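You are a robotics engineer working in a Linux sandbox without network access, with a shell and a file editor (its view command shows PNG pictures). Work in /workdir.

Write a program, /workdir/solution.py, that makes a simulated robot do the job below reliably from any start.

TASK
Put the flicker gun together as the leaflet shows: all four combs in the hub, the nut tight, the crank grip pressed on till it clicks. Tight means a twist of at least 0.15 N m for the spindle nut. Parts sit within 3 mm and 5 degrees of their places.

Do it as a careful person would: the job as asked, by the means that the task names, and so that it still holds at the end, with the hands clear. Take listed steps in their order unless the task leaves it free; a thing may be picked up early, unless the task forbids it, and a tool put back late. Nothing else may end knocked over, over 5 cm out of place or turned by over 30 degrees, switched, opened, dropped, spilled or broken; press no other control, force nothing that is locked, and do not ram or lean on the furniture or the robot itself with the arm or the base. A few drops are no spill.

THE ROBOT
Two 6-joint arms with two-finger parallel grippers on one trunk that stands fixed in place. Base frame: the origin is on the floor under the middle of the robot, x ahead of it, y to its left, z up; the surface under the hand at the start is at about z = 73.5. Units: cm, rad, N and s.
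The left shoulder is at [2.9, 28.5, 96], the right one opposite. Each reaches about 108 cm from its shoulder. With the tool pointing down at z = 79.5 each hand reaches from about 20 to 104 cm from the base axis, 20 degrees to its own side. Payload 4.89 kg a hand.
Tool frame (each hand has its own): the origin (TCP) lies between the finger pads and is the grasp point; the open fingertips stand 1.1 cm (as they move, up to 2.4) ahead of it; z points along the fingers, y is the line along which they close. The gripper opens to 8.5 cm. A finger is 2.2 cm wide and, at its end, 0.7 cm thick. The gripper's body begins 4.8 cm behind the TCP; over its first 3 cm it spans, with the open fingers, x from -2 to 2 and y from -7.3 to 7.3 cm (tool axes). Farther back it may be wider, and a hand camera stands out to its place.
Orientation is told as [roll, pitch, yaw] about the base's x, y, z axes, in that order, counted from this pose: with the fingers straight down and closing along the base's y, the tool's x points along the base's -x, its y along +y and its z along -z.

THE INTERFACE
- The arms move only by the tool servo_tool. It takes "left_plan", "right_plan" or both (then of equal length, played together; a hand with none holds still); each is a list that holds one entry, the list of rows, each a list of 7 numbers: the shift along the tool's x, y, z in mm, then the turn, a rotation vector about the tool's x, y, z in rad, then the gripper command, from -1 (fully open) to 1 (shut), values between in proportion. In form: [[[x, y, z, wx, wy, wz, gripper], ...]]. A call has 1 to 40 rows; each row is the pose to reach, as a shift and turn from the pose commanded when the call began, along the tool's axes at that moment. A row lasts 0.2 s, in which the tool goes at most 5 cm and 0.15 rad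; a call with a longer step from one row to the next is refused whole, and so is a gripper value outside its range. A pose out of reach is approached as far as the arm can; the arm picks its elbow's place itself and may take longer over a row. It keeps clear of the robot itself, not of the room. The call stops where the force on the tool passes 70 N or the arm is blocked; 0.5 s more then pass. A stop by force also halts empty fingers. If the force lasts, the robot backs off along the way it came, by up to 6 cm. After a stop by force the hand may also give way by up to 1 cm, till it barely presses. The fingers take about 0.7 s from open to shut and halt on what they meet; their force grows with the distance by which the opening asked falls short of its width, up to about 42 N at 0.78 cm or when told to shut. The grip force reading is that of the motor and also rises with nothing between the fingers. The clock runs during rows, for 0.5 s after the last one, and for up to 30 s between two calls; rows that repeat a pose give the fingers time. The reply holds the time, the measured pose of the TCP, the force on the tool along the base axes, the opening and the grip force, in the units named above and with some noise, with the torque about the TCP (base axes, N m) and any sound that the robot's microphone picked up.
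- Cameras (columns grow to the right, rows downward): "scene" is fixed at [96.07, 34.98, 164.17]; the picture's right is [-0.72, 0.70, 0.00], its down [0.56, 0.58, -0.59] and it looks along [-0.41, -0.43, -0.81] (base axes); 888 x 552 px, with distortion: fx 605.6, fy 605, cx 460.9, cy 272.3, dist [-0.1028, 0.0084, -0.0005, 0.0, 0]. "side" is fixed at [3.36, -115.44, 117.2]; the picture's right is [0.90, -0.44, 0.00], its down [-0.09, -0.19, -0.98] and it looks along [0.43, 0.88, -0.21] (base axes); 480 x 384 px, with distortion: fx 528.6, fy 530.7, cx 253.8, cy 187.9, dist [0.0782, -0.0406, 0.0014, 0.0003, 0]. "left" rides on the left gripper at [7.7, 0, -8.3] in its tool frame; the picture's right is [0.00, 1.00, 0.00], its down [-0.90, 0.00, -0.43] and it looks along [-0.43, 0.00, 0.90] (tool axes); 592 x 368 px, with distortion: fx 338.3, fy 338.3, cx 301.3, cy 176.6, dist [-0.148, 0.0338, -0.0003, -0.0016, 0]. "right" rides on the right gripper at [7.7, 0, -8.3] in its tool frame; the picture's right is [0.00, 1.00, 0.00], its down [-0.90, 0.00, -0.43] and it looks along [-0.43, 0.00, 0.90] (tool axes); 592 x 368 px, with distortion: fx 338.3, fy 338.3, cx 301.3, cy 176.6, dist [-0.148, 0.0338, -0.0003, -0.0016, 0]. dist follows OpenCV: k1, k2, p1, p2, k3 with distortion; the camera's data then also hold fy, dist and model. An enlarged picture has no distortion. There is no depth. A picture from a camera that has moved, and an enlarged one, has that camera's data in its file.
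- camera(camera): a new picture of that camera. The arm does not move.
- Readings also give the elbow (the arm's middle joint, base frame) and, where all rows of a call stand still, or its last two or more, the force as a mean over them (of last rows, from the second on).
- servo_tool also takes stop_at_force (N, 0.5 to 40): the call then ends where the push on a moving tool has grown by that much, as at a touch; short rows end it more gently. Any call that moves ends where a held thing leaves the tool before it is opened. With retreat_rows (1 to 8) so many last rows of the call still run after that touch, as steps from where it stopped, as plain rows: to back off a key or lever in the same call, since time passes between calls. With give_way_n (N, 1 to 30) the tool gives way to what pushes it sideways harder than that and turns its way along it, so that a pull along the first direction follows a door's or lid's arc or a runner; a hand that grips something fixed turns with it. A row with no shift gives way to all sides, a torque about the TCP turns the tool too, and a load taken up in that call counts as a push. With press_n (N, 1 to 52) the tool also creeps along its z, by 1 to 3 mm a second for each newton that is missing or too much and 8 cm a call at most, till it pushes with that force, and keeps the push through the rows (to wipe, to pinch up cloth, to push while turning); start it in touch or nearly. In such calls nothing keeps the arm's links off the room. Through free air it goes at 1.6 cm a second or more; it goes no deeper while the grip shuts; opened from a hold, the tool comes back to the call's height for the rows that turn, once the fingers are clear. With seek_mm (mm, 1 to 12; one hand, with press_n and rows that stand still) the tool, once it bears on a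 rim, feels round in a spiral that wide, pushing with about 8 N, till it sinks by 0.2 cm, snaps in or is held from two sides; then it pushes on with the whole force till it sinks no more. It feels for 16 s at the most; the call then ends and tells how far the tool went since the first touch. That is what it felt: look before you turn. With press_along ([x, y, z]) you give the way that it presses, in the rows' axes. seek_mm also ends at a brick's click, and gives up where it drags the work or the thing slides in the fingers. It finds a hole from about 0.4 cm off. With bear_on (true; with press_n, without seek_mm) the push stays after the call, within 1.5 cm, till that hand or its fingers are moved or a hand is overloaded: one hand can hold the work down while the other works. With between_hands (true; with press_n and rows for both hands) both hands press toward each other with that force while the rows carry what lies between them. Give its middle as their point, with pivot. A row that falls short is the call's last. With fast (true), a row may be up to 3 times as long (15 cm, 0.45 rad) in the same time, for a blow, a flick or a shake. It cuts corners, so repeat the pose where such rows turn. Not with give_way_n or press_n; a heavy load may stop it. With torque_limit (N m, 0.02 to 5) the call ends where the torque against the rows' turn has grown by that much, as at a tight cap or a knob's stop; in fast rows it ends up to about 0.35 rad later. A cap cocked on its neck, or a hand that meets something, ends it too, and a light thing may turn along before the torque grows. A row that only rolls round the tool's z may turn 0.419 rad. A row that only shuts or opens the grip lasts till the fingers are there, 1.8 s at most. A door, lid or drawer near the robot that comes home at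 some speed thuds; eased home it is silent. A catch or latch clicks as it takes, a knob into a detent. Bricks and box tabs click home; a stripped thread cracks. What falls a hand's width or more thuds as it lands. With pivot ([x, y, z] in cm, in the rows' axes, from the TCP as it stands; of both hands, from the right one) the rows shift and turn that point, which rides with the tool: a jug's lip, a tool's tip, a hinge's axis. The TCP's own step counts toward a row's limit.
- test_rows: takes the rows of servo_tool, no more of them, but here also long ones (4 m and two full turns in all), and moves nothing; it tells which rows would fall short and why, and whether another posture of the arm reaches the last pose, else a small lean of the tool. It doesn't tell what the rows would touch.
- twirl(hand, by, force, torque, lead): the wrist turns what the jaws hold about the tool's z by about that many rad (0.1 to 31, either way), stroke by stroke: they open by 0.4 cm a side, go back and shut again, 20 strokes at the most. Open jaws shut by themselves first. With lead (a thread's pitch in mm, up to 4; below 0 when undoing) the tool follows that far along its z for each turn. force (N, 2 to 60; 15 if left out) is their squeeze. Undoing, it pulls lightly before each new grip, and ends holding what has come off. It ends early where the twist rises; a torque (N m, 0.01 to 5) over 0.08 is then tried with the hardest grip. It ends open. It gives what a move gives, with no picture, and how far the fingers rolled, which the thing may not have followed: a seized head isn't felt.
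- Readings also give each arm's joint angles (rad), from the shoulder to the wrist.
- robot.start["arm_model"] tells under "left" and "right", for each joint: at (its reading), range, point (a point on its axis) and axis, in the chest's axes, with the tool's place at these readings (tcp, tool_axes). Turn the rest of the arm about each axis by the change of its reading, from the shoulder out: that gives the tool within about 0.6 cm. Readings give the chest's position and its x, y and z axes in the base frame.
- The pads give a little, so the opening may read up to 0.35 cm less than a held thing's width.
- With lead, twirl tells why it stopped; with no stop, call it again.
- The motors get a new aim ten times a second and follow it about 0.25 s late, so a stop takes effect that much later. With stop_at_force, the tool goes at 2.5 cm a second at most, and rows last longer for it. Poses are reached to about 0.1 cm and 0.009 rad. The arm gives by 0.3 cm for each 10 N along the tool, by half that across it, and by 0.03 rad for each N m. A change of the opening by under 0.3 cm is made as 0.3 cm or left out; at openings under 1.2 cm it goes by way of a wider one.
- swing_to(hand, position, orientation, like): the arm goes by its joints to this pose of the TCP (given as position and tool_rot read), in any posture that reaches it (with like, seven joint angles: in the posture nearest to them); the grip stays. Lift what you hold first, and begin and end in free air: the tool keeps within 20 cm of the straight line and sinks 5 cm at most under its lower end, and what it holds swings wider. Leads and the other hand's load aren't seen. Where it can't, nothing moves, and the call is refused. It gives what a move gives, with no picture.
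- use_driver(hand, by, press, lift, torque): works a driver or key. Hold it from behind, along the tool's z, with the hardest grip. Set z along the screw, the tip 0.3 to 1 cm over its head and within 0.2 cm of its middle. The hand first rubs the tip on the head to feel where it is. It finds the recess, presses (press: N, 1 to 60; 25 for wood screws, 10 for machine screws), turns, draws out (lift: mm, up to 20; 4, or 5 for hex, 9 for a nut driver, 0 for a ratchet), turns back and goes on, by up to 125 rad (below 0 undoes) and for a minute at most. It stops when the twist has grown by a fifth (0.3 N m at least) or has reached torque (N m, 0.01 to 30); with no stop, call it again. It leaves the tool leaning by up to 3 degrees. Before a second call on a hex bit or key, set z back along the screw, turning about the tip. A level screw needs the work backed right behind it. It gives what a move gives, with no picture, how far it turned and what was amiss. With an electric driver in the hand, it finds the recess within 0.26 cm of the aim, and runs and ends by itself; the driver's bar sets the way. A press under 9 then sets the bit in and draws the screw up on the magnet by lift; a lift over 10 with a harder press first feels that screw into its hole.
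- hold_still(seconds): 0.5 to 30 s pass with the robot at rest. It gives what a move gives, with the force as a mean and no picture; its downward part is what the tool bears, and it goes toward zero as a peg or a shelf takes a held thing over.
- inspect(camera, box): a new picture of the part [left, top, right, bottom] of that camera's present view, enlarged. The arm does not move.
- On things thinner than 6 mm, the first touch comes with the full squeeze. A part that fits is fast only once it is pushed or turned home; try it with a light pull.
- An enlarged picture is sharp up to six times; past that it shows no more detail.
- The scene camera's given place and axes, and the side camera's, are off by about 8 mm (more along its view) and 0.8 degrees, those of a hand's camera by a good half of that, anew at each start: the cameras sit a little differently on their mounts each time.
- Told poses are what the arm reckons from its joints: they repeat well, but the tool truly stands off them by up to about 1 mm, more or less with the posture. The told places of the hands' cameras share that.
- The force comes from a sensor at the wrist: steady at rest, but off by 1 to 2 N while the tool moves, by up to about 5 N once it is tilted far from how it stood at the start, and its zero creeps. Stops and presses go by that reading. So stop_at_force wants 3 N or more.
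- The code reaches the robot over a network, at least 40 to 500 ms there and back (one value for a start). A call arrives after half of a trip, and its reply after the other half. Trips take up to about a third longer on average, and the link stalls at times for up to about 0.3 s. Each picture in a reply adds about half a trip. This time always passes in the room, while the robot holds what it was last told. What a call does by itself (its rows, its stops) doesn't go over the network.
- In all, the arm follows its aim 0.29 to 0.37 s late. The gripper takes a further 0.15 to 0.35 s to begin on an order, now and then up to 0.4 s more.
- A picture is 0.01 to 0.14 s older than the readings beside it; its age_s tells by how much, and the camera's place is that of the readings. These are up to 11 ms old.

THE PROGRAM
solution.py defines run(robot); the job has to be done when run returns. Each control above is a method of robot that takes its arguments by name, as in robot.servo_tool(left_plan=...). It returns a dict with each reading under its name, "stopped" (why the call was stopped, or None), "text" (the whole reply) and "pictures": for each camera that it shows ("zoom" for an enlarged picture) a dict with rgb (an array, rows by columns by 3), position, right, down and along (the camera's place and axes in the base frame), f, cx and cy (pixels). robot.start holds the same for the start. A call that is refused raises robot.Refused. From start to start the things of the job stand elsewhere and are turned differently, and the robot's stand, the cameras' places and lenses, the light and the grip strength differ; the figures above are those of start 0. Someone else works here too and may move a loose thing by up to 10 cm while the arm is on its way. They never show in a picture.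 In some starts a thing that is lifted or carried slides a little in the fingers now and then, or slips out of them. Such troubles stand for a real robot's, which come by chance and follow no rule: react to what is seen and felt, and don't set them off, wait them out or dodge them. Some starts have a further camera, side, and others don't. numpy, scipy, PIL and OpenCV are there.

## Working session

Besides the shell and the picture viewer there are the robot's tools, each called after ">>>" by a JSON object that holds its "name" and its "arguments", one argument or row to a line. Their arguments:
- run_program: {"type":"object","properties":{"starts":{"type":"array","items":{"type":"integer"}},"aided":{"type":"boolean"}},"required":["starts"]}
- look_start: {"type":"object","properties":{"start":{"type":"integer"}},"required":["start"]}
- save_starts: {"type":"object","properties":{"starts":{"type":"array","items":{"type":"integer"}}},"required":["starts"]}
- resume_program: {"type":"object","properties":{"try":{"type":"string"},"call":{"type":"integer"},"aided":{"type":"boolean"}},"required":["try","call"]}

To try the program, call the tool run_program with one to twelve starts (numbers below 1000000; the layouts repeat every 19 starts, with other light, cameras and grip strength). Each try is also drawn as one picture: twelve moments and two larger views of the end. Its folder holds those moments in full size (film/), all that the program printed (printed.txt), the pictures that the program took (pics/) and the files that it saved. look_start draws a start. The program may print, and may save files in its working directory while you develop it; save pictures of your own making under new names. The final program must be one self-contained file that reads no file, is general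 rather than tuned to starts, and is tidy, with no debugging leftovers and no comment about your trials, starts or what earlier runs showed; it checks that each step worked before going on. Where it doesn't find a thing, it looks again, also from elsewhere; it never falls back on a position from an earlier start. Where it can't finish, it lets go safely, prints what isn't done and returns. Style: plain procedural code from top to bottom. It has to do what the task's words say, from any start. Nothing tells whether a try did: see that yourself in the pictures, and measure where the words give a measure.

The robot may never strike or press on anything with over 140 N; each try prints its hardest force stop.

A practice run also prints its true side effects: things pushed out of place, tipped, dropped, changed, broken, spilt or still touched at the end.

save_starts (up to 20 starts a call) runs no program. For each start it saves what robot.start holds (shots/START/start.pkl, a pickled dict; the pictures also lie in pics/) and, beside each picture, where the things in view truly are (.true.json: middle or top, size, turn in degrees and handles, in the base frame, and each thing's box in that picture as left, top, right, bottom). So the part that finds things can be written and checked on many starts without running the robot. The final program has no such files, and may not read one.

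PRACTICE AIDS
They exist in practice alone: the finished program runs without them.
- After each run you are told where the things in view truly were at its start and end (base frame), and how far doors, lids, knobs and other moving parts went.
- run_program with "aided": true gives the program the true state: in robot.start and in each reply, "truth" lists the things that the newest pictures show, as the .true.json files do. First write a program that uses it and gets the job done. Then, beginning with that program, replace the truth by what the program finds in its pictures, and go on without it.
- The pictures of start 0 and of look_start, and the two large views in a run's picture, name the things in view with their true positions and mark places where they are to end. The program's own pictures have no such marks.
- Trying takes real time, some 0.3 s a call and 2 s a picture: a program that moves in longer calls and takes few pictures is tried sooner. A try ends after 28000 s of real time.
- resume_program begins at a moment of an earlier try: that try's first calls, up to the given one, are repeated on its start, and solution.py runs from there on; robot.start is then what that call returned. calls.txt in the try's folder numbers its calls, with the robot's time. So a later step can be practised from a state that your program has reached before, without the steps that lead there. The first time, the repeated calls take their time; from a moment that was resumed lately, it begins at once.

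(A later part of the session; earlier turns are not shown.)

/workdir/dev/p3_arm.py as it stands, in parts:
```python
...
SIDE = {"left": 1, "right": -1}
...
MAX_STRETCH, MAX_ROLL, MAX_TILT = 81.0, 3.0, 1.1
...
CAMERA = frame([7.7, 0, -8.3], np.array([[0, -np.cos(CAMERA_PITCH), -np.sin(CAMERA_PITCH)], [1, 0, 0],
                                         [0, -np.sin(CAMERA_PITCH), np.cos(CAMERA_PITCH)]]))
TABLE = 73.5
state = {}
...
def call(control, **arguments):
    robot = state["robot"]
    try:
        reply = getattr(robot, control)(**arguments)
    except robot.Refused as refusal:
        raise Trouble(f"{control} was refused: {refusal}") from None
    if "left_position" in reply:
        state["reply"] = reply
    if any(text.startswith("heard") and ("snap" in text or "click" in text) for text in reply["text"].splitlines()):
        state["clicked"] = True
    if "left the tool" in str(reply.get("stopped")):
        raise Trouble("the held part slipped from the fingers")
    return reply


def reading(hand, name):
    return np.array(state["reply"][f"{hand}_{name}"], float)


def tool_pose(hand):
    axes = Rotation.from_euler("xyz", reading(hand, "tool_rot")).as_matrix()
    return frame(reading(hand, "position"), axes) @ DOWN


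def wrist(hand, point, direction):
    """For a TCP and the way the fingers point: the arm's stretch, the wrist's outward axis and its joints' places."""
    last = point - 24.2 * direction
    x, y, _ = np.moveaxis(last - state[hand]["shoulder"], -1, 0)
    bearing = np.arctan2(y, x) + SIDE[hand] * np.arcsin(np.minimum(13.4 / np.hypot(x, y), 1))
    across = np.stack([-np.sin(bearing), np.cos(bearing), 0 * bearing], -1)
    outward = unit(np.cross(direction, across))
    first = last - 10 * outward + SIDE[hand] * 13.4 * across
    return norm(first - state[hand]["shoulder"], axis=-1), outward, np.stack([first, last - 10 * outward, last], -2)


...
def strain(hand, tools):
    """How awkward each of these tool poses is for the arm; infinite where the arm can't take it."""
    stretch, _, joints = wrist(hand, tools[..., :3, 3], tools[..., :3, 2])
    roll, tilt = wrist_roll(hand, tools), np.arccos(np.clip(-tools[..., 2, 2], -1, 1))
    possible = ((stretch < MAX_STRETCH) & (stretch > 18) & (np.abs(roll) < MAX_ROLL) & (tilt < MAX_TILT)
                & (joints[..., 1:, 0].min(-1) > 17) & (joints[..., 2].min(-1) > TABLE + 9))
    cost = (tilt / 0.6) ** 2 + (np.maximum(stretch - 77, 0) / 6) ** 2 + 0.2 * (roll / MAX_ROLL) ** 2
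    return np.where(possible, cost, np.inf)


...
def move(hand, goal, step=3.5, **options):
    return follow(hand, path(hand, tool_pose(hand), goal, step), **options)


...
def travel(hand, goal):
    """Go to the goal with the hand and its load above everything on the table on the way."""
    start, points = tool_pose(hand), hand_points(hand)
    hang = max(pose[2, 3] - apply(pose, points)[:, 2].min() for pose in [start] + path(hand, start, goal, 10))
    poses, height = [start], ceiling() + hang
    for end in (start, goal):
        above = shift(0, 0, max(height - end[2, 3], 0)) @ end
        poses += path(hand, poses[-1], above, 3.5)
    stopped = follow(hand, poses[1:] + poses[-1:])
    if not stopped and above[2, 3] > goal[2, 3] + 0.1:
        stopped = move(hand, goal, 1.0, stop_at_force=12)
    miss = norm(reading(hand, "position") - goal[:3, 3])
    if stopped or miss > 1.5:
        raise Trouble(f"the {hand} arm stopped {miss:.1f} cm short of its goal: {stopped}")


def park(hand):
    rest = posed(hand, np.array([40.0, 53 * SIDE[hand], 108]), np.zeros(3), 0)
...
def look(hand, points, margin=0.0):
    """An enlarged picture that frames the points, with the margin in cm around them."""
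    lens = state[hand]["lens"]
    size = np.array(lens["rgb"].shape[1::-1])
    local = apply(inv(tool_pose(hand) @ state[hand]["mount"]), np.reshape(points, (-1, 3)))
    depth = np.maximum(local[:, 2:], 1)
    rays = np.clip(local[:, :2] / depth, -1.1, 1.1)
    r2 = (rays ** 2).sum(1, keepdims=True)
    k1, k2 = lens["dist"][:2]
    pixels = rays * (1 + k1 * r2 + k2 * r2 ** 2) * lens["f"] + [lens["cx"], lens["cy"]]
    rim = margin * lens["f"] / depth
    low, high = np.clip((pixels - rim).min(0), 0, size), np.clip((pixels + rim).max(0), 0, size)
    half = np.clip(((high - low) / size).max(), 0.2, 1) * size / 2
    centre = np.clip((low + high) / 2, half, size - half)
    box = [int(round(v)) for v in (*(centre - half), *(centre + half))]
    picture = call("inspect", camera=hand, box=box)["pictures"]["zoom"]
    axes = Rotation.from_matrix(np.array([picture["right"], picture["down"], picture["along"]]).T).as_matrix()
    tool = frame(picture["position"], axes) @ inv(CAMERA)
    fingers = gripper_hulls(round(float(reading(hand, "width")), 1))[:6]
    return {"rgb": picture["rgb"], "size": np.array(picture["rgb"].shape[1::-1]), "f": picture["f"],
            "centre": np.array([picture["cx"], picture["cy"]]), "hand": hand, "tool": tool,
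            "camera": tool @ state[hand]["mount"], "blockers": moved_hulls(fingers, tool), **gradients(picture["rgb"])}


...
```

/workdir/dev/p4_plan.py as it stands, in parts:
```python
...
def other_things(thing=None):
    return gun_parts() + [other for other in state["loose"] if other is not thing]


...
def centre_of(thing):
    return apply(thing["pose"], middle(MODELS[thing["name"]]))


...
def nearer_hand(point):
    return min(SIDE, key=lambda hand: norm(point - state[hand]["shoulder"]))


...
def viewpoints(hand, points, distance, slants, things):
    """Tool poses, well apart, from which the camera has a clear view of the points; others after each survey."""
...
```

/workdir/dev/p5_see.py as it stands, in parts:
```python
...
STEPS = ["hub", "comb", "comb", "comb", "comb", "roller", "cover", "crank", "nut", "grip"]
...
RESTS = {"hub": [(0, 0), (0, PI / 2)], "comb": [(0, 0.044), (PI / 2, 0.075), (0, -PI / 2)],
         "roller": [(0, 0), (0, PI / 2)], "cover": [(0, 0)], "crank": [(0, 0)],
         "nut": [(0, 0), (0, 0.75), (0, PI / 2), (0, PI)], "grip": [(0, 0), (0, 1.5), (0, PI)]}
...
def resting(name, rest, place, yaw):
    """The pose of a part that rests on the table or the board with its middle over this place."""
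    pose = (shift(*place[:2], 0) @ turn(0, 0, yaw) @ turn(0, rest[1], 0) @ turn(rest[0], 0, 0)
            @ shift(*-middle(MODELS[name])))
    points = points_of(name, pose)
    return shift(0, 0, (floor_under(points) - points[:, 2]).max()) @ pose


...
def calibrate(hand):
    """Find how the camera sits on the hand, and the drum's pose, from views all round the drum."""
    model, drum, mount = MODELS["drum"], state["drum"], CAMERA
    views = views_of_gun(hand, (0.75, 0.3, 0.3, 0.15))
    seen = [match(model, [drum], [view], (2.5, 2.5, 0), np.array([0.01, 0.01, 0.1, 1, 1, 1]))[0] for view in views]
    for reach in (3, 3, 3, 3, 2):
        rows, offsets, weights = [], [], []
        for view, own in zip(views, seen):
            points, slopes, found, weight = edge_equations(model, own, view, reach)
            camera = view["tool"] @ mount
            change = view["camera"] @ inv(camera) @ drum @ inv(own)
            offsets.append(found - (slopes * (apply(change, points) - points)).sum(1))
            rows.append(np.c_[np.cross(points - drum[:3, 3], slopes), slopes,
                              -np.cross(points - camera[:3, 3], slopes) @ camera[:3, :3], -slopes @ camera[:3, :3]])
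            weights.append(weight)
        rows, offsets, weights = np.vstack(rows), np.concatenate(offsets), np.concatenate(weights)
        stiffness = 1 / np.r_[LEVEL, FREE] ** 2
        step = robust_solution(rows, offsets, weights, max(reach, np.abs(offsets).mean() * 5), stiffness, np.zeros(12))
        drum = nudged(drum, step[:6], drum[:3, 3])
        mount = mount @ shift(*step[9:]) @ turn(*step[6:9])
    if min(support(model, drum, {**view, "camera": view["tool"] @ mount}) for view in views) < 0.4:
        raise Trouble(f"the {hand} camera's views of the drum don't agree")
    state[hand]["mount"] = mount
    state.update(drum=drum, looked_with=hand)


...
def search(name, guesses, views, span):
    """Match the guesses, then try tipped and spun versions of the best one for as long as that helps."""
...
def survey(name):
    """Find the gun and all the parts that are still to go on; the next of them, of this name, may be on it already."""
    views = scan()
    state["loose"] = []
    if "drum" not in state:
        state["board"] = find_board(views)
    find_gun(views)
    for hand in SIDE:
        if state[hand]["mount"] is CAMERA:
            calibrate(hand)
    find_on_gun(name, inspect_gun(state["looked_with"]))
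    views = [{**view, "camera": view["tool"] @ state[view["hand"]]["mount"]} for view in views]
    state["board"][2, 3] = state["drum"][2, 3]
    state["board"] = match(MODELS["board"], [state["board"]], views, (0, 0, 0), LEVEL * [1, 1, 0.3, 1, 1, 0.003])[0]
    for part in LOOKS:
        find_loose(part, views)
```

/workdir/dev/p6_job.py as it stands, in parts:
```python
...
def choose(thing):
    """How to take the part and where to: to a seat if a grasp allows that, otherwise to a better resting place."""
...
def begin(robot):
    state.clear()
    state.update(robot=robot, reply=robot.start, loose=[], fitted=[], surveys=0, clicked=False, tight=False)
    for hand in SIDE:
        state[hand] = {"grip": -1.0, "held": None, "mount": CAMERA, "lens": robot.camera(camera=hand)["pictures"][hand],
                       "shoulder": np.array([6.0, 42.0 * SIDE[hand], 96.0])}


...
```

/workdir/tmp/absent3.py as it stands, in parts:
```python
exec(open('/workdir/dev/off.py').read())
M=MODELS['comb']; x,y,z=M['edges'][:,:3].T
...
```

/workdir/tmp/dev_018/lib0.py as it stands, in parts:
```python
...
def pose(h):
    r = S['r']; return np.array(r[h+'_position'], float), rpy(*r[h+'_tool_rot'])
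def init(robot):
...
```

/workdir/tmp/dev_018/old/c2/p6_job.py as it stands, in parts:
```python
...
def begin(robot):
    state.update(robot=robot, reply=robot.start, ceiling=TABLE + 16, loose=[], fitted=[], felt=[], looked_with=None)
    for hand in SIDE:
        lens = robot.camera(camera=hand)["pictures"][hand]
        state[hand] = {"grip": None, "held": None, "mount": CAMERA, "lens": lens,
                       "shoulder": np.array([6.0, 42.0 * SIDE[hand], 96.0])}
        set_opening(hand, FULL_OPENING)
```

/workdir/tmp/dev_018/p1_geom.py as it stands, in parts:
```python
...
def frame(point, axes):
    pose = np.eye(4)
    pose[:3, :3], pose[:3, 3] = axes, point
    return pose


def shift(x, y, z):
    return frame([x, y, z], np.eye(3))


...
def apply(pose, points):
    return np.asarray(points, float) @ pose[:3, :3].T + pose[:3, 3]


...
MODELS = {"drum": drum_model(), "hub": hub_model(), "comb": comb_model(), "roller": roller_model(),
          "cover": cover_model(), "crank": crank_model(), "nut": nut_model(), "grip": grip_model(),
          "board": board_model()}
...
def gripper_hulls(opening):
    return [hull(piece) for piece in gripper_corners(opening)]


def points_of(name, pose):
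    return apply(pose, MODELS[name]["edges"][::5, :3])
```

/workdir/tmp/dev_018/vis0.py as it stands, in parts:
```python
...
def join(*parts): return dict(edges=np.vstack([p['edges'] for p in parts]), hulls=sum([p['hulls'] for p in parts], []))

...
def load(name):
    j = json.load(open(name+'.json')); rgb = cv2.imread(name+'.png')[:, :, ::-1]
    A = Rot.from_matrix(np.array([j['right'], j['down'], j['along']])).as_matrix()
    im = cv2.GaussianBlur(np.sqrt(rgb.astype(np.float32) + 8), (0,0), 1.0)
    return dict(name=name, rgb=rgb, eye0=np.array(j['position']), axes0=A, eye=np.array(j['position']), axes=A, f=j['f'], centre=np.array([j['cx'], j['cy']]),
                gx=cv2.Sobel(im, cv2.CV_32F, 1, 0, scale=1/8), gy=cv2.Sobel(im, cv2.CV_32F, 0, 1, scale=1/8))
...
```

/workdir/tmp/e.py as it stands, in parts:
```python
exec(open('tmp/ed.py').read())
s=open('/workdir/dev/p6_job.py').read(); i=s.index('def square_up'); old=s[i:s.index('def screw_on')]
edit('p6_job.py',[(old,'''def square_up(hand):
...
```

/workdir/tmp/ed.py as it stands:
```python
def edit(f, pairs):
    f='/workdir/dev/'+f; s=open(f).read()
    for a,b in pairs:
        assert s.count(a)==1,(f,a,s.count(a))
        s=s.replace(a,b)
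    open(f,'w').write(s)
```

```bash
cd /workdir; cat > tmp/reach.py <<'EOF'
exec(open('/workdir/dev/off.py').read())
import re, collections
for h in SIDE: state[h] = {"shoulder": np.array([6.0, 42.0 * SIDE[h], 96.0])}
out = pickle.load(open('runs/022_start73/reach.pkl','rb'))
print(len(out), collections.Counter(re.sub(r'[\d.]+','',t.split('(')[-1].split(';')[0]) for *_, t in out))
rows=[]
for hand, goal, poses, text in out:
    if 'short' in text:
        first = int(re.search(r'\(row (\d+)', text).group(1)); p = poses[first-1]
        st, _, j = wrist(hand, p[:3,3], p[:3,2]); s = np.array([1, SIDE[hand], 1])
        cam = apply(p, [8.5,0,-10])
        rows.append((re.search(r'row \d+: ([^;]*)', text).group(1)[-18:], hand[0], 'tcp', (p[:3,3]*s).round(0), 'cam', (cam*s).round(0), 'j', (j*s).round(0).tolist(), 'st %.0f'%st, re.search(r'short by ([\d.]+)', text).group(1)))
for r in sorted(rows, key=lambda r: (r[0], r[3][1])): print(*r)
EOF
python3 tmp/reach.py | cut -c1-200 | head -120
```

```text
516 Counter({'every row is in reach': 399, 'row : the arm would meet the other arm': 57, ' is at the shoulder)': 36, "row : the arm would meet the robot's body": 24})
meet the other arm r tcp [ 37. -47.  99.] cam [ 35. -35. 104.] j [[33.0, -24.0, 108.0], [20.0, -29.0, 108.0], [23.0, -36.0, 115.0]] st 73 4.4
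meet the other arm l tcp [ 24. -45. 105.] cam [ 34. -42. 113.] j [[36.0, -17.0, 119.0], [24.0, -23.0, 119.0], [28.0, -31.0, 124.0]] st 70 2.1
meet the other arm l tcp [ 32. -44.  91.] cam [ 38. -44. 103.] j [[35.0, -29.0, 114.0], [23.0, -34.0, 114.0], [27.0, -43.0, 115.0]] st 79 2.6
meet the other arm l tcp [ 23. -43.  94.] cam [ 34. -42. 102.] j [[37.0, -21.0, 115.0], [24.0, -27.0, 115.0], [29.0, -36.0, 117.0]] st 72 3.6
meet the other arm r tcp [ 22. -42.  82.] cam [ 23. -33.  92.] j [[42.0, -22.0, 103.0], [31.0, -29.0, 103.0], [36.0, -38.0, 102.0]] st 74 6.0
meet the other arm l tcp [ 33. -41.  92.] cam [ 33. -36. 104.] j [[31.0, -30.0, 112.0], [19.0, -34.0, 112.0], [22.0, -43.0, 113.0]] st 78 1.8
meet the other arm l tcp [ 29. -40.  83.] cam [ 37. -40.  93.] j [[35.0, -22.0, 105.0], [23.0, -28.0, 105.0], [27.0, -37.0, 107.0]] st 71 3.1
meet the other arm l tcp [ 32. -38. 106.] cam [ 36. -40. 119.] j [[32.0, -24.0, 127.0], [20.0, -29.0, 127.0], [23.0, -39.0, 129.0]] st 78 2.7
meet the other arm l tcp [ 28. -38.  99.] cam [ 33. -29. 107.] j [[34.0, -16.0, 119.0], [22.0, -22.0, 119.0], [26.0, -31.0, 122.0]] st 69 0.6
meet the other arm l tcp [ 28. -37.  90.] cam [ 22. -43.  99.] j [[40.0, -28.0, 116.0], [28.0, -34.0, 116.0], [32.0, -43.0, 113.0]] st 80 1.2
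meet the other arm r tcp [ 27. -36.  90.] cam [ 24. -25.  96.] j [[36.0, -11.0, 108.0], [24.0, -17.0, 108.0], [29.0, -26.0, 112.0]] st 62 5.4
meet the other arm l tcp [ 28. -36.  86.] cam [ 24. -30.  97.] j [[39.0, -22.0, 111.0], [27.0, -28.0, 111.0], [31.0, -37.0, 109.0]] st 73 1.4
meet the other arm l tcp [ 25. -36.  97.] cam [ 20. -32. 108.] j [[38.0, -9.0, 114.0], [26.0, -16.0, 114.0], [31.0, -25.0, 117.0]] st 63 1.5
meet the other arm r tcp [ 28. -35.  84.] cam [ 27. -25.  92.] j [[37.0, -14.0, 105.0], [25.0, -21.0, 105.0], [30.0, -30.0, 107.0]] st 65 2.7
meet the other arm r tcp [ 26. -35. 100.] cam [ 34. -31. 109.] j [[37.0, -22.0, 125.0], [25.0, -28.0, 125.0], [29.0, -37.0, 123.0]] st 77 1.3
meet the other arm l tcp [ 28. -35.  92.] cam [ 36. -28.  99.] j [[41.0, -17.0, 115.0], [30.0, -24.0, 115.0], [35.0, -33.0, 115.0]] st 72 0.4
meet the other arm l tcp [ 38. -34.  82.] cam [ 42. -34.  95.] j [[36.0, -21.0, 103.0], [24.0, -26.0, 103.0], [28.0, -35.0, 104.0]] st 70 1.4
meet the other arm r tcp [ 23. -32.  96.] cam [ 22. -23. 105.] j [[42.0, -3.0, 109.0], [31.0, -11.0, 109.0], [37.0, -19.0, 110.0]] st 59 2.1
meet the other arm l tcp [ 29. -32.  96.] cam [ 21. -27. 105.] j [[36.0, -17.0, 120.0], [24.0, -23.0, 120.0], [28.0, -32.0, 120.0]] st 70 0.6
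meet the other arm l tcp [ 25. -32.  89.] cam [ 36. -31.  97.] j [[38.0, -18.0, 114.0], [27.0, -24.0, 114.0], [31.0, -33.0, 112.0]] st 71 1.5
meet the other arm r tcp [ 26. -31.  86.] cam [ 36. -32.  95.] j [[37.0, -18.0, 111.0], [25.0, -24.0, 111.0], [30.0, -33.0, 110.0]] st 70 2.2
meet the other arm r tcp [ 29. -31.  88.] cam [ 24. -34.  99.] j [[35.0, -8.0, 108.0], [23.0, -15.0, 108.0], [28.0, -23.0, 111.0]] st 59 1.0
meet the other arm l tcp [ 25. -31.  81.] cam [ 23. -34.  94.] j [[42.0, -14.0, 105.0], [31.0, -21.0, 105.0], [36.0, -29.0, 103.0]] st 67 4.1
meet the other arm r tcp [ 24. -30. 100.] cam [ 19. -35. 111.] j [[35.0, -15.0, 125.0], [23.0, -21.0, 125.0], [28.0, -30.0, 124.0]] st 70 0.9
meet the other arm r tcp [ 28. -30.  86.] cam [ 33. -26.  97.] j [[41.0, -25.0, 112.0], [29.0, -31.0, 112.0], [33.0, -39.0, 108.0]] st 77 2.4
meet the other arm l tcp [ 26. -30. 102.] cam [ 25. -18. 108.] j [[35.0, -6.0, 122.0], [23.0, -13.0, 122.0], [28.0, -21.0, 124.0]] st 61 1.3
meet the other arm r tcp [ 22. -29.  79.] cam [ 20. -21.  89.] j [[36.0, -9.0, 102.0], [25.0, -16.0, 102.0], [30.0, -25.0, 102.0]] st 60 3.9
meet the other arm r tcp [ 32. -29.  84.] cam [ 42. -33.  92.] j [[43.0, -25.0, 110.0], [31.0, -31.0, 110.0], [35.0, -39.0, 106.0]] st 77 1.3
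meet the other arm r tcp [ 17. -29. 106.] cam [ 13. -34. 118.] j [[31.0, -12.0, 129.0], [19.0, -17.0, 129.0], [23.0, -26.0, 129.0]] st 68 5.3
meet the other arm l tcp [ 27. -29.  80.] cam [ 35. -25.  89.] j [[33.0, -3.0, 97.0], [22.0, -10.0, 97.0], [26.0, -18.0, 101.0]] st 53 1.4
meet the other arm l tcp [ 26. -29.  90.] cam [ 28. -20.  98.] j [[38.0, -12.0, 113.0], [27.0, -18.0, 113.0], [32.0, -27.0, 113.0]] st 65 4.3
meet the other arm l tcp [ 24. -29. 102.] cam [ 29. -21. 111.] j [[37.0, -13.0, 127.0], [25.0, -20.0, 127.0], [30.0, -28.0, 126.0]] st 70 3.6
meet the other arm l tcp [ 26. -29.  93.] cam [ 20. -28. 105.] j [[36.0, -6.0, 114.0], [25.0, -13.0, 114.0], [30.0, -22.0, 116.0]] st 60 2.7
meet the other arm r tcp [ 28. -28.  91.] cam [ 30. -18.  99.] j [[38.0, -8.0, 114.0], [27.0, -15.0, 114.0], [33.0, -24.0, 114.0]] st 62 0.9
meet the other arm r tcp [ 24. -27.  95.] cam [ 33. -31. 104.] j [[34.0, -17.0, 121.0], [22.0, -23.0, 121.0], [26.0, -31.0, 119.0]] st 70 2.2
meet the other arm l tcp [ 23. -27. 106.] cam [ 25. -18. 115.] j [[29.0, -10.0, 128.0], [17.0, -15.0, 128.0], [21.0, -24.0, 130.0]] st 65 2.5
meet the other arm l tcp [ 26. -27.  91.] cam [ 22. -31. 103.] j [[34.0, -4.0, 111.0], [22.0, -11.0, 111.0], [27.0, -19.0, 114.0]] st 56 1.9
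meet the other arm l tcp [ 22. -27.  91.] cam [ 18. -28. 103.] j [[35.0, -8.0, 114.0], [24.0, -15.0, 114.0], [29.0, -23.0, 114.0]] st 61 5.3
meet the other arm r tcp [ 24. -26.  87.] cam [ 24. -26. 100.] j [[44.0, -21.0, 112.0], [33.0, -28.0, 112.0], [37.0, -35.0, 106.0]] st 75 2.3
meet the other arm r tcp [ 24. -26.  97.] cam [ 30. -22. 108.] j [[35.0, -19.0, 123.0], [23.0, -24.0, 123.0], [28.0, -33.0, 120.0]] st 73 2.6
meet the other arm l tcp [ 28. -26.  78.] cam [ 26. -18.  88.] j [[32.0, -12.0, 101.0], [19.0, -17.0, 101.0], [24.0, -26.0, 102.0]] st 60 1.5
meet the other arm l tcp [ 26. -26.  86.] cam [ 26. -18.  96.] j [[39.0, -10.0, 110.0], [28.0, -17.0, 110.0], [34.0, -25.0, 109.0]] st 63 1.1
meet the other arm l tcp [ 25. -26.  87.] cam [ 33. -28.  97.] j [[33.0, -11.0, 112.0], [21.0, -17.0, 112.0], [25.0, -26.0, 112.0]] st 62 2.6
meet the other arm r tcp [ 27. -25.  89.] cam [ 25. -15.  98.] j [[34.0, -6.0, 112.0], [22.0, -12.0, 112.0], [27.0, -21.0, 113.0]] st 57 1.4
meet the other arm r tcp [ 26. -25. 101.] cam [ 18. -30. 109.] j [[33.0, -16.0, 126.0], [21.0, -22.0, 126.0], [25.0, -30.0, 124.0]] st 70 0.8
meet the other arm r tcp [ 23. -24.  85.] cam [ 17. -21.  96.] j [[35.0, -11.0, 110.0], [23.0, -17.0, 110.0], [28.0, -26.0, 108.0]] st 62 3.3
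meet the other arm r tcp [ 30. -23.  80.] cam [ 37. -28.  90.] j [[34.0, -17.0, 105.0], [22.0, -23.0, 105.0], [26.0, -32.0, 103.0]] st 66 0.6
meet the other arm r tcp [ 20. -23.  89.] cam [ 24. -13.  96.] j [[31.0, -3.0, 111.0], [19.0, -9.0, 111.0], [24.0, -18.0, 112.0]] st 53 2.2
meet the other arm l tcp [ 19. -23.  84.] cam [ 23. -13.  91.] j [[39.0, -3.0, 105.0], [28.0, -11.0, 105.0], [34.0, -19.0, 102.0]] st 57 1.0
meet the other arm l tcp [ 27. -23.  96.] cam [ 20. -30. 104.] j [[36.0, -17.0, 122.0], [24.0, -23.0, 122.0], [28.0, -32.0, 118.0]] st 71 2.5
meet the other arm l tcp [ 17. -23.  96.] cam [ 15. -27. 108.] j [[33.0, -5.0, 119.0], [21.0, -12.0, 119.0], [26.0, -20.0, 118.0]] st 59 3.9
meet the other arm r tcp [ 20. -21.  89.] cam [ 18. -12.  97.] j [[33.0, 1.0, 110.0], [22.0, -6.0, 110.0], [27.0, -15.0, 110.0]] st 51 3.0
meet the other arm l tcp [ 20. -21.  92.] cam [ 16. -17. 103.] j [[33.0, -10.0, 117.0], [21.0, -16.0, 117.0], [25.0, -25.0, 115.0]] st 62 4.7
meet the other arm l tcp [ 19. -20.  98.] cam [ 30. -21. 105.] j [[35.0, -16.0, 123.0], [23.0, -22.0, 123.0], [27.0, -30.0, 118.0]] st 71 2.0
meet the other arm r tcp [ 22. -19.  89.] cam [ 30. -23.  99.] j [[30.0, -13.0, 115.0], [17.0, -18.0, 115.0], [21.0, -27.0, 112.0]] st 63 2.7
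meet the other arm l tcp [ 18. -18.  96.] cam [ 12. -22. 107.] j [[30.0, -9.0, 122.0], [18.0, -14.0, 122.0], [23.0, -23.0, 119.0]] st 62 2.3
meet the other arm l tcp [19. -9. 86.] cam [ 12. -18.  92.] j [[31.0, -13.0, 110.0], [19.0, -18.0, 110.0], [22.0, -25.0, 104.0]] st 62 1.5
s at the shoulder) r tcp [ 30. -33. 105.] cam [ 39. -35. 113.] j [[40.0, -17.0, 129.0], [28.0, -23.0, 129.0], [33.0, -32.0, 128.0]] st 75 0.5
s at the shoulder) l tcp [ 34. -33.  86.] cam [ 40. -34.  97.] j [[37.0, -19.0, 109.0], [25.0, -25.0, 109.0], [29.0, -33.0, 109.0]] st 69 0.6
s at the shoulder) r tcp [ 38. -29. 100.] cam [ 48. -29. 108.] j [[47.0, -8.0, 122.0], [36.0, -16.0, 122.0], [43.0, -24.0, 123.0]] st 70 0.4
s at the shoulder) l tcp [ 34. -29.  93.] cam [ 41. -33. 103.] j [[39.0, -22.0, 118.0], [27.0, -28.0, 118.0], [32.0, -36.0, 116.0]] st 75 0.4
s at the shoulder) r tcp [ 33. -28.  82.] cam [ 44. -30.  89.] j [[45.0, -14.0, 107.0], [33.0, -22.0, 107.0], [39.0, -30.0, 105.0]] st 69 0.5
s at the shoulder) r tcp [ 33. -28.  80.] cam [ 40. -30.  91.] j [[37.0, -12.0, 104.0], [25.0, -19.0, 104.0], [30.0, -28.0, 105.0]] st 63 0.5
s at the shoulder) r tcp [ 37. -25. 103.] cam [ 47. -26. 113.] j [[45.0, -10.0, 128.0], [34.0, -18.0, 128.0], [40.0, -26.0, 128.0]] st 73 0.3
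s at the shoulder) r tcp [ 33. -21. 101.] cam [ 45. -24. 106.] j [[49.0, -11.0, 127.0], [39.0, -19.0, 127.0], [44.0, -26.0, 122.0]] st 75 0.4
s at the shoulder) l tcp [ 37. -20. 105.] cam [ 46. -19. 115.] j [[43.0, -1.0, 129.0], [32.0, -9.0, 129.0], [39.0, -17.0, 129.0]] st 65 0.4
s at the shoulder) l tcp [ 33. -20.  96.] cam [ 41. -23. 106.] j [[39.0, -13.0, 122.0], [27.0, -19.0, 122.0], [32.0, -28.0, 119.0]] st 69 0.5
s at the shoulder) l tcp [ 37. -19. 102.] cam [ 46. -12. 109.] j [[41.0, 15.0, 113.0], [32.0, 4.0, 113.0], [39.0, -1.0, 118.0]] st 47 0.3
s at the shoulder) r tcp [ 33. -17.  81.] cam [ 38. -22.  92.] j [[33.0, -8.0, 104.0], [21.0, -14.0, 104.0], [26.0, -23.0, 104.0]] st 57 0.4
s at the shoulder) l tcp [ 31. -16. 102.] cam [ 43. -18. 109.] j [[44.0, -5.0, 128.0], [33.0, -13.0, 128.0], [39.0, -21.0, 125.0]] st 68 0.5
s at the shoulder) l tcp [ 36. -15.  96.] cam [ 43. -14. 107.] j [[37.0, 2.0, 119.0], [27.0, -6.0, 119.0], [33.0, -14.0, 120.0]] st 56 0.3
s at the shoulder) l tcp [ 36. -14.  86.] cam [ 49. -12.  87.] j [[52.0, 10.0, 107.0], [44.0, -1.0, 107.0], [52.0, -6.0, 102.0]] st 57 0.3
s at the shoulder) r tcp [ 36. -11. 107.] cam [ 48.  -9. 113.] j [[45.0, 12.0, 130.0], [37.0, 2.0, 130.0], [45.0, -4.0, 128.0]] st 60 0.3
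s at the shoulder) r tcp [ 31. -11.  97.] cam [ 37. -16. 108.] j [[32.0, -7.0, 121.0], [21.0, -13.0, 121.0], [25.0, -22.0, 118.0]] st 61 0.3
s at the shoulder) r tcp [ 27. -11.  81.] cam [ 38. -12.  88.] j [[39.0, 2.0, 107.0], [28.0, -6.0, 107.0], [34.0, -13.0, 104.0]] st 52 0.5
s at the shoulder) r tcp [30. -9. 98.] cam [ 41.  -8. 105.] j [[39.0, 14.0, 121.0], [31.0, 4.0, 121.0], [39.0, -2.0, 120.0]] st 50 0.2
s at the shoulder) r tcp [ 29.  -9. 106.] cam [ 36. -11. 116.] j [[32.0, 7.0, 129.0], [21.0, -1.0, 129.0], [27.0, -9.0, 130.0]] st 55 0.4
s at the shoulder) l tcp [19. -9. 87.] cam [ 30. -11.  94.] j [[32.0, 6.0, 112.0], [21.0, -1.0, 112.0], [27.0, -9.0, 110.0]] st 47 0.4
s at the shoulder) l tcp [ 31.  -6. 105.] cam [ 37. -13. 115.] j [[32.0, -3.0, 129.0], [21.0, -10.0, 129.0], [26.0, -18.0, 126.0]] st 61 0.4
s at the shoulder) l tcp [39. -4. 91.] cam [ 48.  -5. 100.] j [[41.0, 12.0, 116.0], [32.0, 2.0, 116.0], [40.0, -5.0, 115.0]] st 50 0.2
s at the shoulder) l tcp [39. -3. 89.] cam [ 45.  -2. 100.] j [[35.0, 21.0, 109.0], [28.0, 10.0, 109.0], [35.0, 5.0, 112.0]] st 38 0.1
s at the shoulder) l tcp [37. -2. 98.] cam [ 40.  -7. 110.] j [[32.0, 4.0, 119.0], [21.0, -4.0, 119.0], [26.0, -12.0, 118.0]] st 51 0.2
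s at the shoulder) r tcp [38. -1. 90.] cam [ 41.  -3. 103.] j [[31.0, 12.0, 110.0], [21.0, 4.0, 110.0], [27.0, -4.0, 112.0]] st 41 0.3
s at the shoulder) l tcp [34.  1. 92.] cam [ 42.   9. 100.] j [[27.0, 35.0, 104.0], [23.0, 22.0, 104.0], [32.0, 20.0, 108.0]] st 24 0.3
s at the shoulder) l tcp [ 37.   2. 103.] cam [ 48.   4. 110.] j [[41.0, 24.0, 127.0], [35.0, 12.0, 127.0], [44.0, 8.0, 126.0]] st 50 0.2
s at the shoulder) l tcp [40.  4. 89.] cam [50.  1. 97.] j [[44.0, 14.0, 115.0], [36.0, 3.0, 115.0], [44.0, -3.0, 111.0]] st 51 0.3
s at the shoulder) r tcp [28. 11. 80.] cam [38.  5. 86.] j [[35.0, 14.0, 105.0], [26.0, 4.0, 105.0], [32.0, -2.0, 100.0]] st 42 0.4
s at the shoulder) r tcp [25. 16. 84.] cam [35. 13. 92.] j [[28.0, 28.0, 110.0], [21.0, 17.0, 110.0], [30.0, 12.0, 108.0]] st 30 0.2
s at the shoulder) r tcp [39. 34. 87.] cam [48. 41. 92.] j [[27.0, 57.0, 110.0], [35.0, 46.0, 110.0], [41.0, 51.0, 104.0]] st 29 0.3
s at the shoulder) r tcp [28. 37. 95.] cam [ 39.  40. 101.] j [[22.0, 51.0, 121.0], [29.0, 39.0, 121.0], [36.0, 43.0, 117.0]] st 31 0.4
s at the shoulder) l tcp [ 34.  45. 107.] cam [ 41.  52. 116.] j [[13.0, 55.0, 131.0], [25.0, 49.0, 131.0], [30.0, 57.0, 128.0]] st 38 0.5
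s at the shoulder) r tcp [27. 48. 93.] cam [ 37.  48. 102.] j [[14.0, 51.0, 118.0], [24.0, 41.0, 118.0], [31.0, 49.0, 117.0]] st 25 0.7
s at the shoulder) l tcp [ 26.  49. 102.] cam [ 38.  51. 107.] j [[20.0, 55.0, 128.0], [29.0, 45.0, 128.0], [36.0, 51.0, 124.0]] st 37 0.5
t the robot's body l tcp [ 14. -16.  81.] cam [ 10. -14.  93.] j [[29.0, 1.0, 105.0], [18.0, -5.0, 105.0], [23.0, -14.0, 104.0]] st 48 1.6
t the robot's body r tcp [18.  4. 77.] cam [19. -6. 86.] j [[31.0, 15.0, 103.0], [21.0, 6.0, 103.0], [27.0, -1.0, 99.0]] st 38 3.7
t the robot's body l tcp [29. 28. 99.] cam [ 23.  40. 101.] j [[6.0, 43.0, 121.0], [17.0, 35.0, 121.0], [23.0, 42.0, 117.0]] st 25 2.9
t the robot's body r tcp [30. 31. 96.] cam [ 26.  43. 101.] j [[10.0, 45.0, 119.0], [19.0, 35.0, 119.0], [26.0, 41.0, 118.0]] st 24 0.8
t the robot's body r tcp [19. 32. 88.] cam [17. 41. 98.] j [[12.0, 45.0, 115.0], [18.0, 33.0, 115.0], [26.0, 38.0, 111.0]] st 20 5.3
t the robot's body l tcp [ 26.  32. 106.] cam [ 21.  42. 113.] j [[9.0, 44.0, 130.0], [17.0, 34.0, 130.0], [25.0, 40.0, 129.0]] st 34 0.6
t the robot's body l tcp [15. 32. 91.] cam [ 22.  37. 101.] j [[21.0, 39.0, 116.0], [18.0, 26.0, 116.0], [26.0, 24.0, 111.0]] st 25 1.8
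t the robot's body r tcp [25. 33. 96.] cam [ 31.  28. 106.] j [[12.0, 45.0, 121.0], [18.0, 33.0, 121.0], [27.0, 37.0, 119.0]] st 26 0.7
t the robot's body l tcp [27. 33. 97.] cam [ 22.  44. 103.] j [[11.0, 47.0, 122.0], [21.0, 38.0, 122.0], [27.0, 45.0, 118.0]] st 27 1.1
t the robot's body l tcp [27. 35. 85.] cam [22. 36. 97.] j [[17.0, 51.0, 111.0], [26.0, 41.0, 111.0], [32.0, 46.0, 106.0]] st 20 1.5
t the robot's body r tcp [ 24.  36. 103.] cam [ 18.  32. 114.] j [[8.0, 44.0, 128.0], [17.0, 34.0, 128.0], [24.0, 41.0, 126.0]] st 32 2.1
t the robot's body r tcp [21. 36. 89.] cam [25. 47. 95.] j [[19.0, 50.0, 114.0], [26.0, 38.0, 114.0], [33.0, 42.0, 109.0]] st 24 4.9
t the robot's body r tcp [24. 36. 94.] cam [ 27.  45. 103.] j [[9.0, 44.0, 119.0], [17.0, 33.0, 119.0], [25.0, 39.0, 118.0]] st 23 2.6
t the robot's body r tcp [ 29.  36. 104.] cam [ 37.  40. 114.] j [[12.0, 47.0, 129.0], [21.0, 38.0, 129.0], [28.0, 44.0, 127.0]] st 34 0.6
t the robot's body r tcp [34. 38. 96.] cam [ 40.  43. 107.] j [[12.0, 49.0, 119.0], [22.0, 40.0, 119.0], [29.0, 47.0, 118.0]] st 25 0.5
t the robot's body l tcp [25. 40. 93.] cam [ 17.  40. 104.] j [[10.0, 45.0, 118.0], [19.0, 35.0, 118.0], [26.0, 42.0, 117.0]] st 23 0.7
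t the robot's body r tcp [36. 41. 90.] cam [ 40.  46. 101.] j [[11.0, 50.0, 112.0], [22.0, 43.0, 112.0], [28.0, 51.0, 110.0]] st 18 0.7
t the robot's body l tcp [ 28.  41. 102.] cam [ 35.  46. 112.] j [[8.0, 48.0, 127.0], [21.0, 44.0, 127.0], [24.0, 53.0, 123.0]] st 32 1.2
t the robot's body l tcp [ 30.  42. 101.] cam [ 29.  52. 110.] j [[10.0, 47.0, 125.0], [20.0, 38.0, 125.0], [27.0, 46.0, 125.0]] st 30 1.7
t the robot's body r tcp [31. 43. 93.] cam [24. 53. 98.] j [[11.0, 52.0, 118.0], [23.0, 46.0, 118.0], [28.0, 54.0, 114.0]] st 25 1.8
t the robot's body l tcp [20. 43. 95.] cam [ 16.  44. 108.] j [[14.0, 47.0, 120.0], [21.0, 36.0, 120.0], [29.0, 42.0, 117.0]] st 26 2.9
t the robot's body l tcp [25. 44. 98.] cam [ 17.  45. 108.] j [[9.0, 45.0, 122.0], [19.0, 36.0, 122.0], [25.0, 44.0, 123.0]] st 27 2.9
t the robot's body r tcp [29. 49. 79.] cam [40. 52. 86.] j [[19.0, 56.0, 105.0], [29.0, 47.0, 105.0], [36.0, 54.0, 102.0]] st 22 2.3
t the robot's body r tcp [ 29.  50. 101.] cam [ 21.  41. 107.] j [[7.0, 43.0, 120.0], [18.0, 35.0, 120.0], [23.0, 43.0, 124.0]] st 24 4.5
```

```bash
cd /workdir; cat > tmp/reach2.py <<'EOF'
exec(open('/workdir/dev/off.py').read())
import re, collections
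for h in SIDE: state[h] = {"shoulder": np.array([6.0, 42.0 * SIDE[h], 96.0])}
out = pickle.load(open('runs/022_start73/reach.pkl','rb'))
for hand, goal, poses, text in [o for o in out if 'shoulder' in o[3]][:8]: print(len(poses), text[:300])
print()
X=[]
for hand, goal, poses, text in out:
    st, _, j = wrist(hand, goal[:3,3], goal[:3,2]); s = np.array([1, SIDE[hand], 1])
    kind = 'ok' if 'short' not in text else 'other' if 'other arm' in text.split(';')[0] else 'body' if 'body' in text.split(';')[0] else 'sh'
    rows = [int(v) for v in re.findall(r'\d+', text.split('(')[0])] if kind!='ok' else []
    lastbad = 'no clear' in text or 'posture' in text or len(poses) in rows
    pts = np.vstack([j, goal[:3,3]])*s
    X.append((kind, lastbad, st, pts, text, len(poses)))
for k in ('other','body','sh'): print(k, collections.Counter(x[1] for x in X if x[0]==k))
def rule(x, a, b, c):
    st, pts = x[2], x[3]
    return norm(pts[:, :2]-[6,-42],axis=1).min() > a and (pts[0,0] > b or st > c)
for a in (0, 28, 31, 34, 37):
  for b,c in ((0,0),(13,99),(15,99),(18,30),(20,35),(22,35), (13,35)):
    keep=[x for x in X if rule(x,a,b,c)]
    print(a,b,c, collections.Counter((x[0]+('!' if x[1] else '')) for x in keep))
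EOF
python3 tmp/reach2.py | cut -c1-320
```

```text
14 right hand would fall short: row 14 (row 14: joint 6 at its end (1 is at the shoulder); short by 0.5 cm and 0.89 rad; another posture of the arm reaches the last pose)
15 right hand would fall short: row 14, 15 (row 14: joint 6 at its end (1 is at the shoulder); short by 0.5 cm and 0.925 rad; another posture of the arm reaches the last pose)
16 right hand would fall short: row 16 (row 16: joint 6 at its end (1 is at the shoulder); short by 0.3 cm and 0.75 rad; another posture of the arm reaches the last pose)
14 right hand would fall short: row 13, 14 (row 13: joint 6 at its end (1 is at the shoulder); short by 0.3 cm and 0.646 rad; another posture of the arm reaches the last pose)
15 right hand would fall short: row 14, 15 (row 14: joint 6 at its end (1 is at the shoulder); short by 0.2 cm and 0.524 rad; another posture of the arm reaches the last pose)
14 right hand would fall short: row 14 (row 14: joint 6 at its end (1 is at the shoulder); short by 0.3 cm and 1.082 rad; another posture of the arm reaches the last pose)
16 right hand would fall short: row 14, 15, 16 (row 14: joint 6 at its end (1 is at the shoulder); short by 0.5 cm and 0.873 rad; another posture of the arm reaches the last pose)
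17 right hand would fall short: row 16, 17 (row 16: joint 6 at its end (1 is at the shoulder); short by 0.7 cm and 0.89 rad; another posture of the arm reaches the last pose)

other Counter({True: 57})
body Counter({True: 24})
sh Counter({True: 36})
0 0 0 Counter({'ok': 399, 'other!': 57, 'sh!': 36, 'body!': 24})
0 13 99 Counter({'ok': 393, 'other!': 57, 'sh!': 35, 'body!': 6})
0 15 99 Counter({'ok': 388, 'other!': 57, 'sh!': 34, 'body!': 5})
0 18 30 Counter({'ok': 384, 'other!': 57, 'sh!': 35, 'body!': 8})
0 20 35 Counter({'ok': 366, 'other!': 57, 'sh!': 35, 'body!': 4})
0 22 35 Counter({'ok': 352, 'other!': 57, 'sh!': 34, 'body!': 3})
0 13 35 Counter({'ok': 394, 'other!': 57, 'sh!': 35, 'body!': 7})
28 0 0 Counter({'ok': 368, 'sh!': 30, 'body!': 23})
28 13 99 Counter({'ok': 362, 'sh!': 29, 'body!': 5})
28 15 99 Counter({'ok': 357, 'sh!': 28, 'body!': 4})
28 18 30 Counter({'ok': 353, 'sh!': 29, 'body!': 7})
28 20 35 Counter({'ok': 335, 'sh!': 29, 'body!': 3})
28 22 35 Counter({'ok': 321, 'sh!': 28, 'body!': 2})
28 13 35 Counter({'ok': 363, 'sh!': 29, 'body!': 6})
31 0 0 Counter({'ok': 345, 'sh!': 27, 'body!': 23})
31 13 99 Counter({'ok': 339, 'sh!': 26, 'body!': 5})
31 15 99 Counter({'ok': 334, 'sh!': 25, 'body!': 4})
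31 18 30 Counter({'ok': 330, 'sh!': 26, 'body!': 7})
31 20 35 Counter({'ok': 312, 'sh!': 26, 'body!': 3})
31 22 35 Counter({'ok': 298, 'sh!': 25, 'body!': 2})
31 13 35 Counter({'ok': 340, 'sh!': 26, 'body!': 6})
34 0 0 Counter({'ok': 317, 'sh!': 24, 'body!': 23})
34 13 99 Counter({'ok': 311, 'sh!': 23, 'body!': 5})
34 15 99 Counter({'ok': 306, 'sh!': 22, 'body!': 4})
34 18 30 Counter({'ok': 302, 'sh!': 23, 'body!': 7})
34 20 35 Counter({'ok': 284, 'sh!': 23, 'body!': 3})
34 22 35 Counter({'ok': 270, 'sh!': 22, 'body!': 2})
34 13 35 Counter({'ok': 312, 'sh!': 23, 'body!': 6})
37 0 0 Counter({'ok': 297, 'body!': 23, 'sh!': 18})
37 13 99 Counter({'ok': 291, 'sh!': 17, 'body!': 5})
37 15 99 Counter({'ok': 286, 'sh!': 16, 'body!': 4})
37 18 30 Counter({'ok': 282, 'sh!': 17, 'body!': 7})
37 20 35 Counter({'ok': 264, 'sh!': 17, 'body!': 3})
37 22 35 Counter({'ok': 250, 'sh!': 16, 'body!': 2})
37 13 35 Counter({'ok': 292, 'sh!': 17, 'body!': 6})
```

```bash
cd /workdir; cp -r dev tmp/dev_019; cat > tmp/e1.py <<'EOF'
exec(open('tmp/ed.py').read())
edit('p3_arm.py', [
('''    possible = ((stretch < MAX_STRETCH) & (stretch > 18) & (np.abs(roll) < MAX_ROLL) & (tilt < MAX_TILT)
                & (joints[..., 1:, 0].min(-1) > 17) & (joints[..., 2].min(-1) > TABLE + 9))
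''', '''    points = np.concatenate([joints, tools[..., None, :3, 3]], -2)
    to_other_shoulder = norm(points[..., :2] - state[hand]["shoulder"][:2] * [1, -1], axis=-1).min(-1)
    possible = ((stretch < MAX_STRETCH) & (stretch > 18) & (np.abs(roll) < MAX_ROLL) & (tilt < MAX_TILT)
                & (points[..., 0].min(-1) > 17) & (to_other_shoulder > 32) & (joints[..., 2].min(-1) > TABLE + 9))
'''),
('''    miss = norm(reading(hand, "position") - goal[:3, 3])
    if stopped or miss > 1.5:
''', '''    miss = norm(reading(hand, "position") - goal[:3, 3])
    if miss > 1.5 and not stopped:
        reached = np.argmin([norm(pose[:3, 3] - reading(hand, "position")) for pose in poses])
        move(hand, poses[max(reached - 3, 0)], 1.0, stop_at_force=12)
    if miss > 1.5 or stopped:
'''),
('''    axes = Rotation.from_matrix(np.array([picture["right"], picture["down"], picture["along"]]).T).as_matrix()
    tool = frame(picture["position"], axes) @ inv(CAMERA)
    fingers = gripper_hulls(round(float(reading(hand, "width")), 1))[:6]
''', '''    tool, fingers = tool_pose(hand), gripper_hulls(round(float(reading(hand, "width")), 1))[:6]
'''),
])
edit('p5_see.py', [
('model, drum, mount = MODELS["drum"], state["drum"], CAMERA', 'model, drum, mount = MODELS["drum"], state["drum"], state[hand]["mount"]'),
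('    state[hand]["mount"] = mount\n', '    state[hand].update(mount=mount, calibrated=True)\n'),
('if state[hand]["mount"] is CAMERA:', 'if not state[hand]["calibrated"]:'),
])
edit('p6_job.py', [
('''        state[hand] = {"grip": -1.0, "held": None, "mount": CAMERA, "lens": robot.camera(camera=hand)["pictures"][hand],
                       "shoulder": np.array([6.0, 42.0 * SIDE[hand], 96.0])}
''', '''        lens = robot.camera(camera=hand)["pictures"][hand]
        axes = Rotation.from_matrix(np.transpose([lens["right"], lens["down"], lens["along"]])).as_matrix()
        state[hand] = {"grip": -1.0, "held": None, "lens": lens, "shoulder": np.array([6.0, 42.0 * SIDE[hand], 96.0]),
                       "mount": inv(tool_pose(hand)) @ frame(lens["position"], axes), "calibrated": False}
'''),
])
EOF
python3 tmp/e1.py
cat > tmp/near.py <<'EOF'
exec(open('/workdir/dev/off.py').read())
state.update(pickle.load(open('runs/019_start73/state_c834.pkl','rb')))
state['reply'] = {h+'_position': [40, 53*SIDE[h], 108] for h in SIDE}; state['reply'].update({h+'_tool_rot': [0,0,0] for h in SIDE})
state['blocked'] = []
full = state['fitted']
name = sys.argv[1]; rest = RESTS[name][int(sys.argv[2])]
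state['fitted'] = full[:STEPS.index(name)] if name!='grip' else full + [{'name':'nut','pose':shift(0,0,12.4)}]
for x in (22, 26, 30, 35):
    row = []
    for y in (0, 10, 20, 30, 42, 55, 65):
        thing = {'name': name, 'pose': resting(name, rest, [x, y], 0.7)}; state['loose'] = [thing]
        nv = lambda h: len(viewpoints(h, points_of(name, thing['pose']), 26, (0.6, 0.5), other_things(thing)))
        try:
            c = choose(thing); row.append('%s%s%d%d %4.1f' % (c['hand'][0], 'D' if 'seat' in c else 'R', nv(nearer_hand(centre_of(thing))), nv(c['hand']), c['cost']))
        except Trouble as t: row.append('none %d   ' % nv(nearer_hand(centre_of(thing))))
    print(name, x, ' | '.join(row), flush=True)
EOF
(python3 tmp/near.py nut 0; python3 tmp/near.py cover 0; python3 tmp/near.py hub 0) > tmp/n1.txt & (python3 tmp/near.py grip 1;  python3 tmp/near.py crank 0; python3 tmp/near.py roller 0) > tmp/n2.txt; wait; cat tmp/n1.txt tmp/n2.txt
```

```text
nut 22 lR22  0.0 | lR22  0.2 | lR22  0.2 | lR22  1.2 | lR22  2.1 | lR22  2.1 | lR22  2.1
nut 26 lD22  0.2 | lD22  0.2 | lR22  0.0 | lR22  0.4 | lR22  1.2 | lR22  1.2 | lR22  1.2
nut 30 lD22  0.2 | lD22  0.2 | lD22  0.2 | lR22  0.2 | lR22  0.4 | lR22  0.2 | lR22  0.2
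nut 35 lD22  0.2 | lD22  0.2 | lD22  0.2 | lD22  0.2 | lR22  0.0 | lD22  0.2 | lD22  0.2
cover 22 lD22  0.2 | lD22  0.2 | lD22  0.8 | none 2    | none 2    | none 2    | none 2   
cover 26 lD22  0.1 | lD22  0.1 | lD22  0.2 | lD22  1.1 | none 2    | lD22  1.1 | none 2   
cover 30 lD22  0.1 | lD22  0.1 | lD22  0.1 | lD22  0.2 | lD22  0.8 | lD22  0.8 | lD22  0.9
cover 35 lD22  0.1 | lD22  0.1 | lD22  0.1 | lD22  0.1 | lD22  0.1 | lD22  0.1 | lD22  0.1
hub 22 lD22  0.8 | lD22  0.9 | lD22  0.9 | lD22  1.1 | lD22  1.4 | lD22  1.9 | lD22  1.9
hub 26 lD22  0.8 | lD22  0.8 | lD22  0.8 | lD22  0.9 | lD22  1.1 | lD22  1.3 | lD22  1.4
hub 30 lD22  0.8 | lD22  0.8 | lD22  0.8 | lD22  0.8 | lD22  0.9 | lD22  0.9 | lD22  0.9
hub 35 lD22  0.8 | lD22  0.8 | lD22  0.8 | lD22  0.8 | lD22  0.8 | lD22  0.8 | lD22  0.8
grip 22 lD22  3.7 | lD22  3.6 | lD22  3.6 | lD22  3.6 | lD22  3.6 | lD22  3.7 | none 2   
grip 26 lD22  3.7 | lD22  3.6 | lD22  3.6 | lD22  3.6 | lD22  3.6 | lD22  3.8 | none 2   
grip 30 lD22  3.6 | lD22  3.6 | lD22  3.6 | lD22  3.6 | lD22  3.6 | lD22  3.9 | none 2   
grip 35 lD22  3.6 | lD22  3.6 | lD22  3.6 | lD22  3.6 | lD22  3.6 | lD22  4.2 | none 2   
crank 22 lD22  1.7 | rD22  1.4 | none 2    | none 2    | none 2    | none 2    | none 2   
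crank 26 lD22  0.4 | lD22  0.9 | lD22  1.3 | none 2    | none 2    | none 2    | none 2   
crank 30 lD22  0.4 | lD22  0.4 | lD22  0.4 | lD22  2.0 | lD22  2.0 | lD22  2.0 | none 2   
crank 35 lD22  0.4 | lD22  0.4 | lD22  0.4 | lD22  0.3 | lD22  0.8 | lD22  0.8 | lD22  0.8
roller 22 lD22  0.2 | lD22  0.3 | lD22  0.3 | lD22  0.6 | lD22  1.5 | lD22  2.0 | lD22  2.5
roller 26 lD22  0.1 | lD22  0.1 | lD22  0.2 | lD22  0.3 | lD22  0.6 | lD22  0.9 | lD22  0.9
roller 30 lD22  0.2 | lD22  0.1 | lD22  0.1 | lD22  0.2 | lD22  0.3 | lD22  0.3 | lD22  0.3
roller 35 lD22  0.2 | lD22  0.2 | lD22  0.2 | lD22  0.2 | lD22  0.1 | lD22  0.2 | lD22  0.2
```

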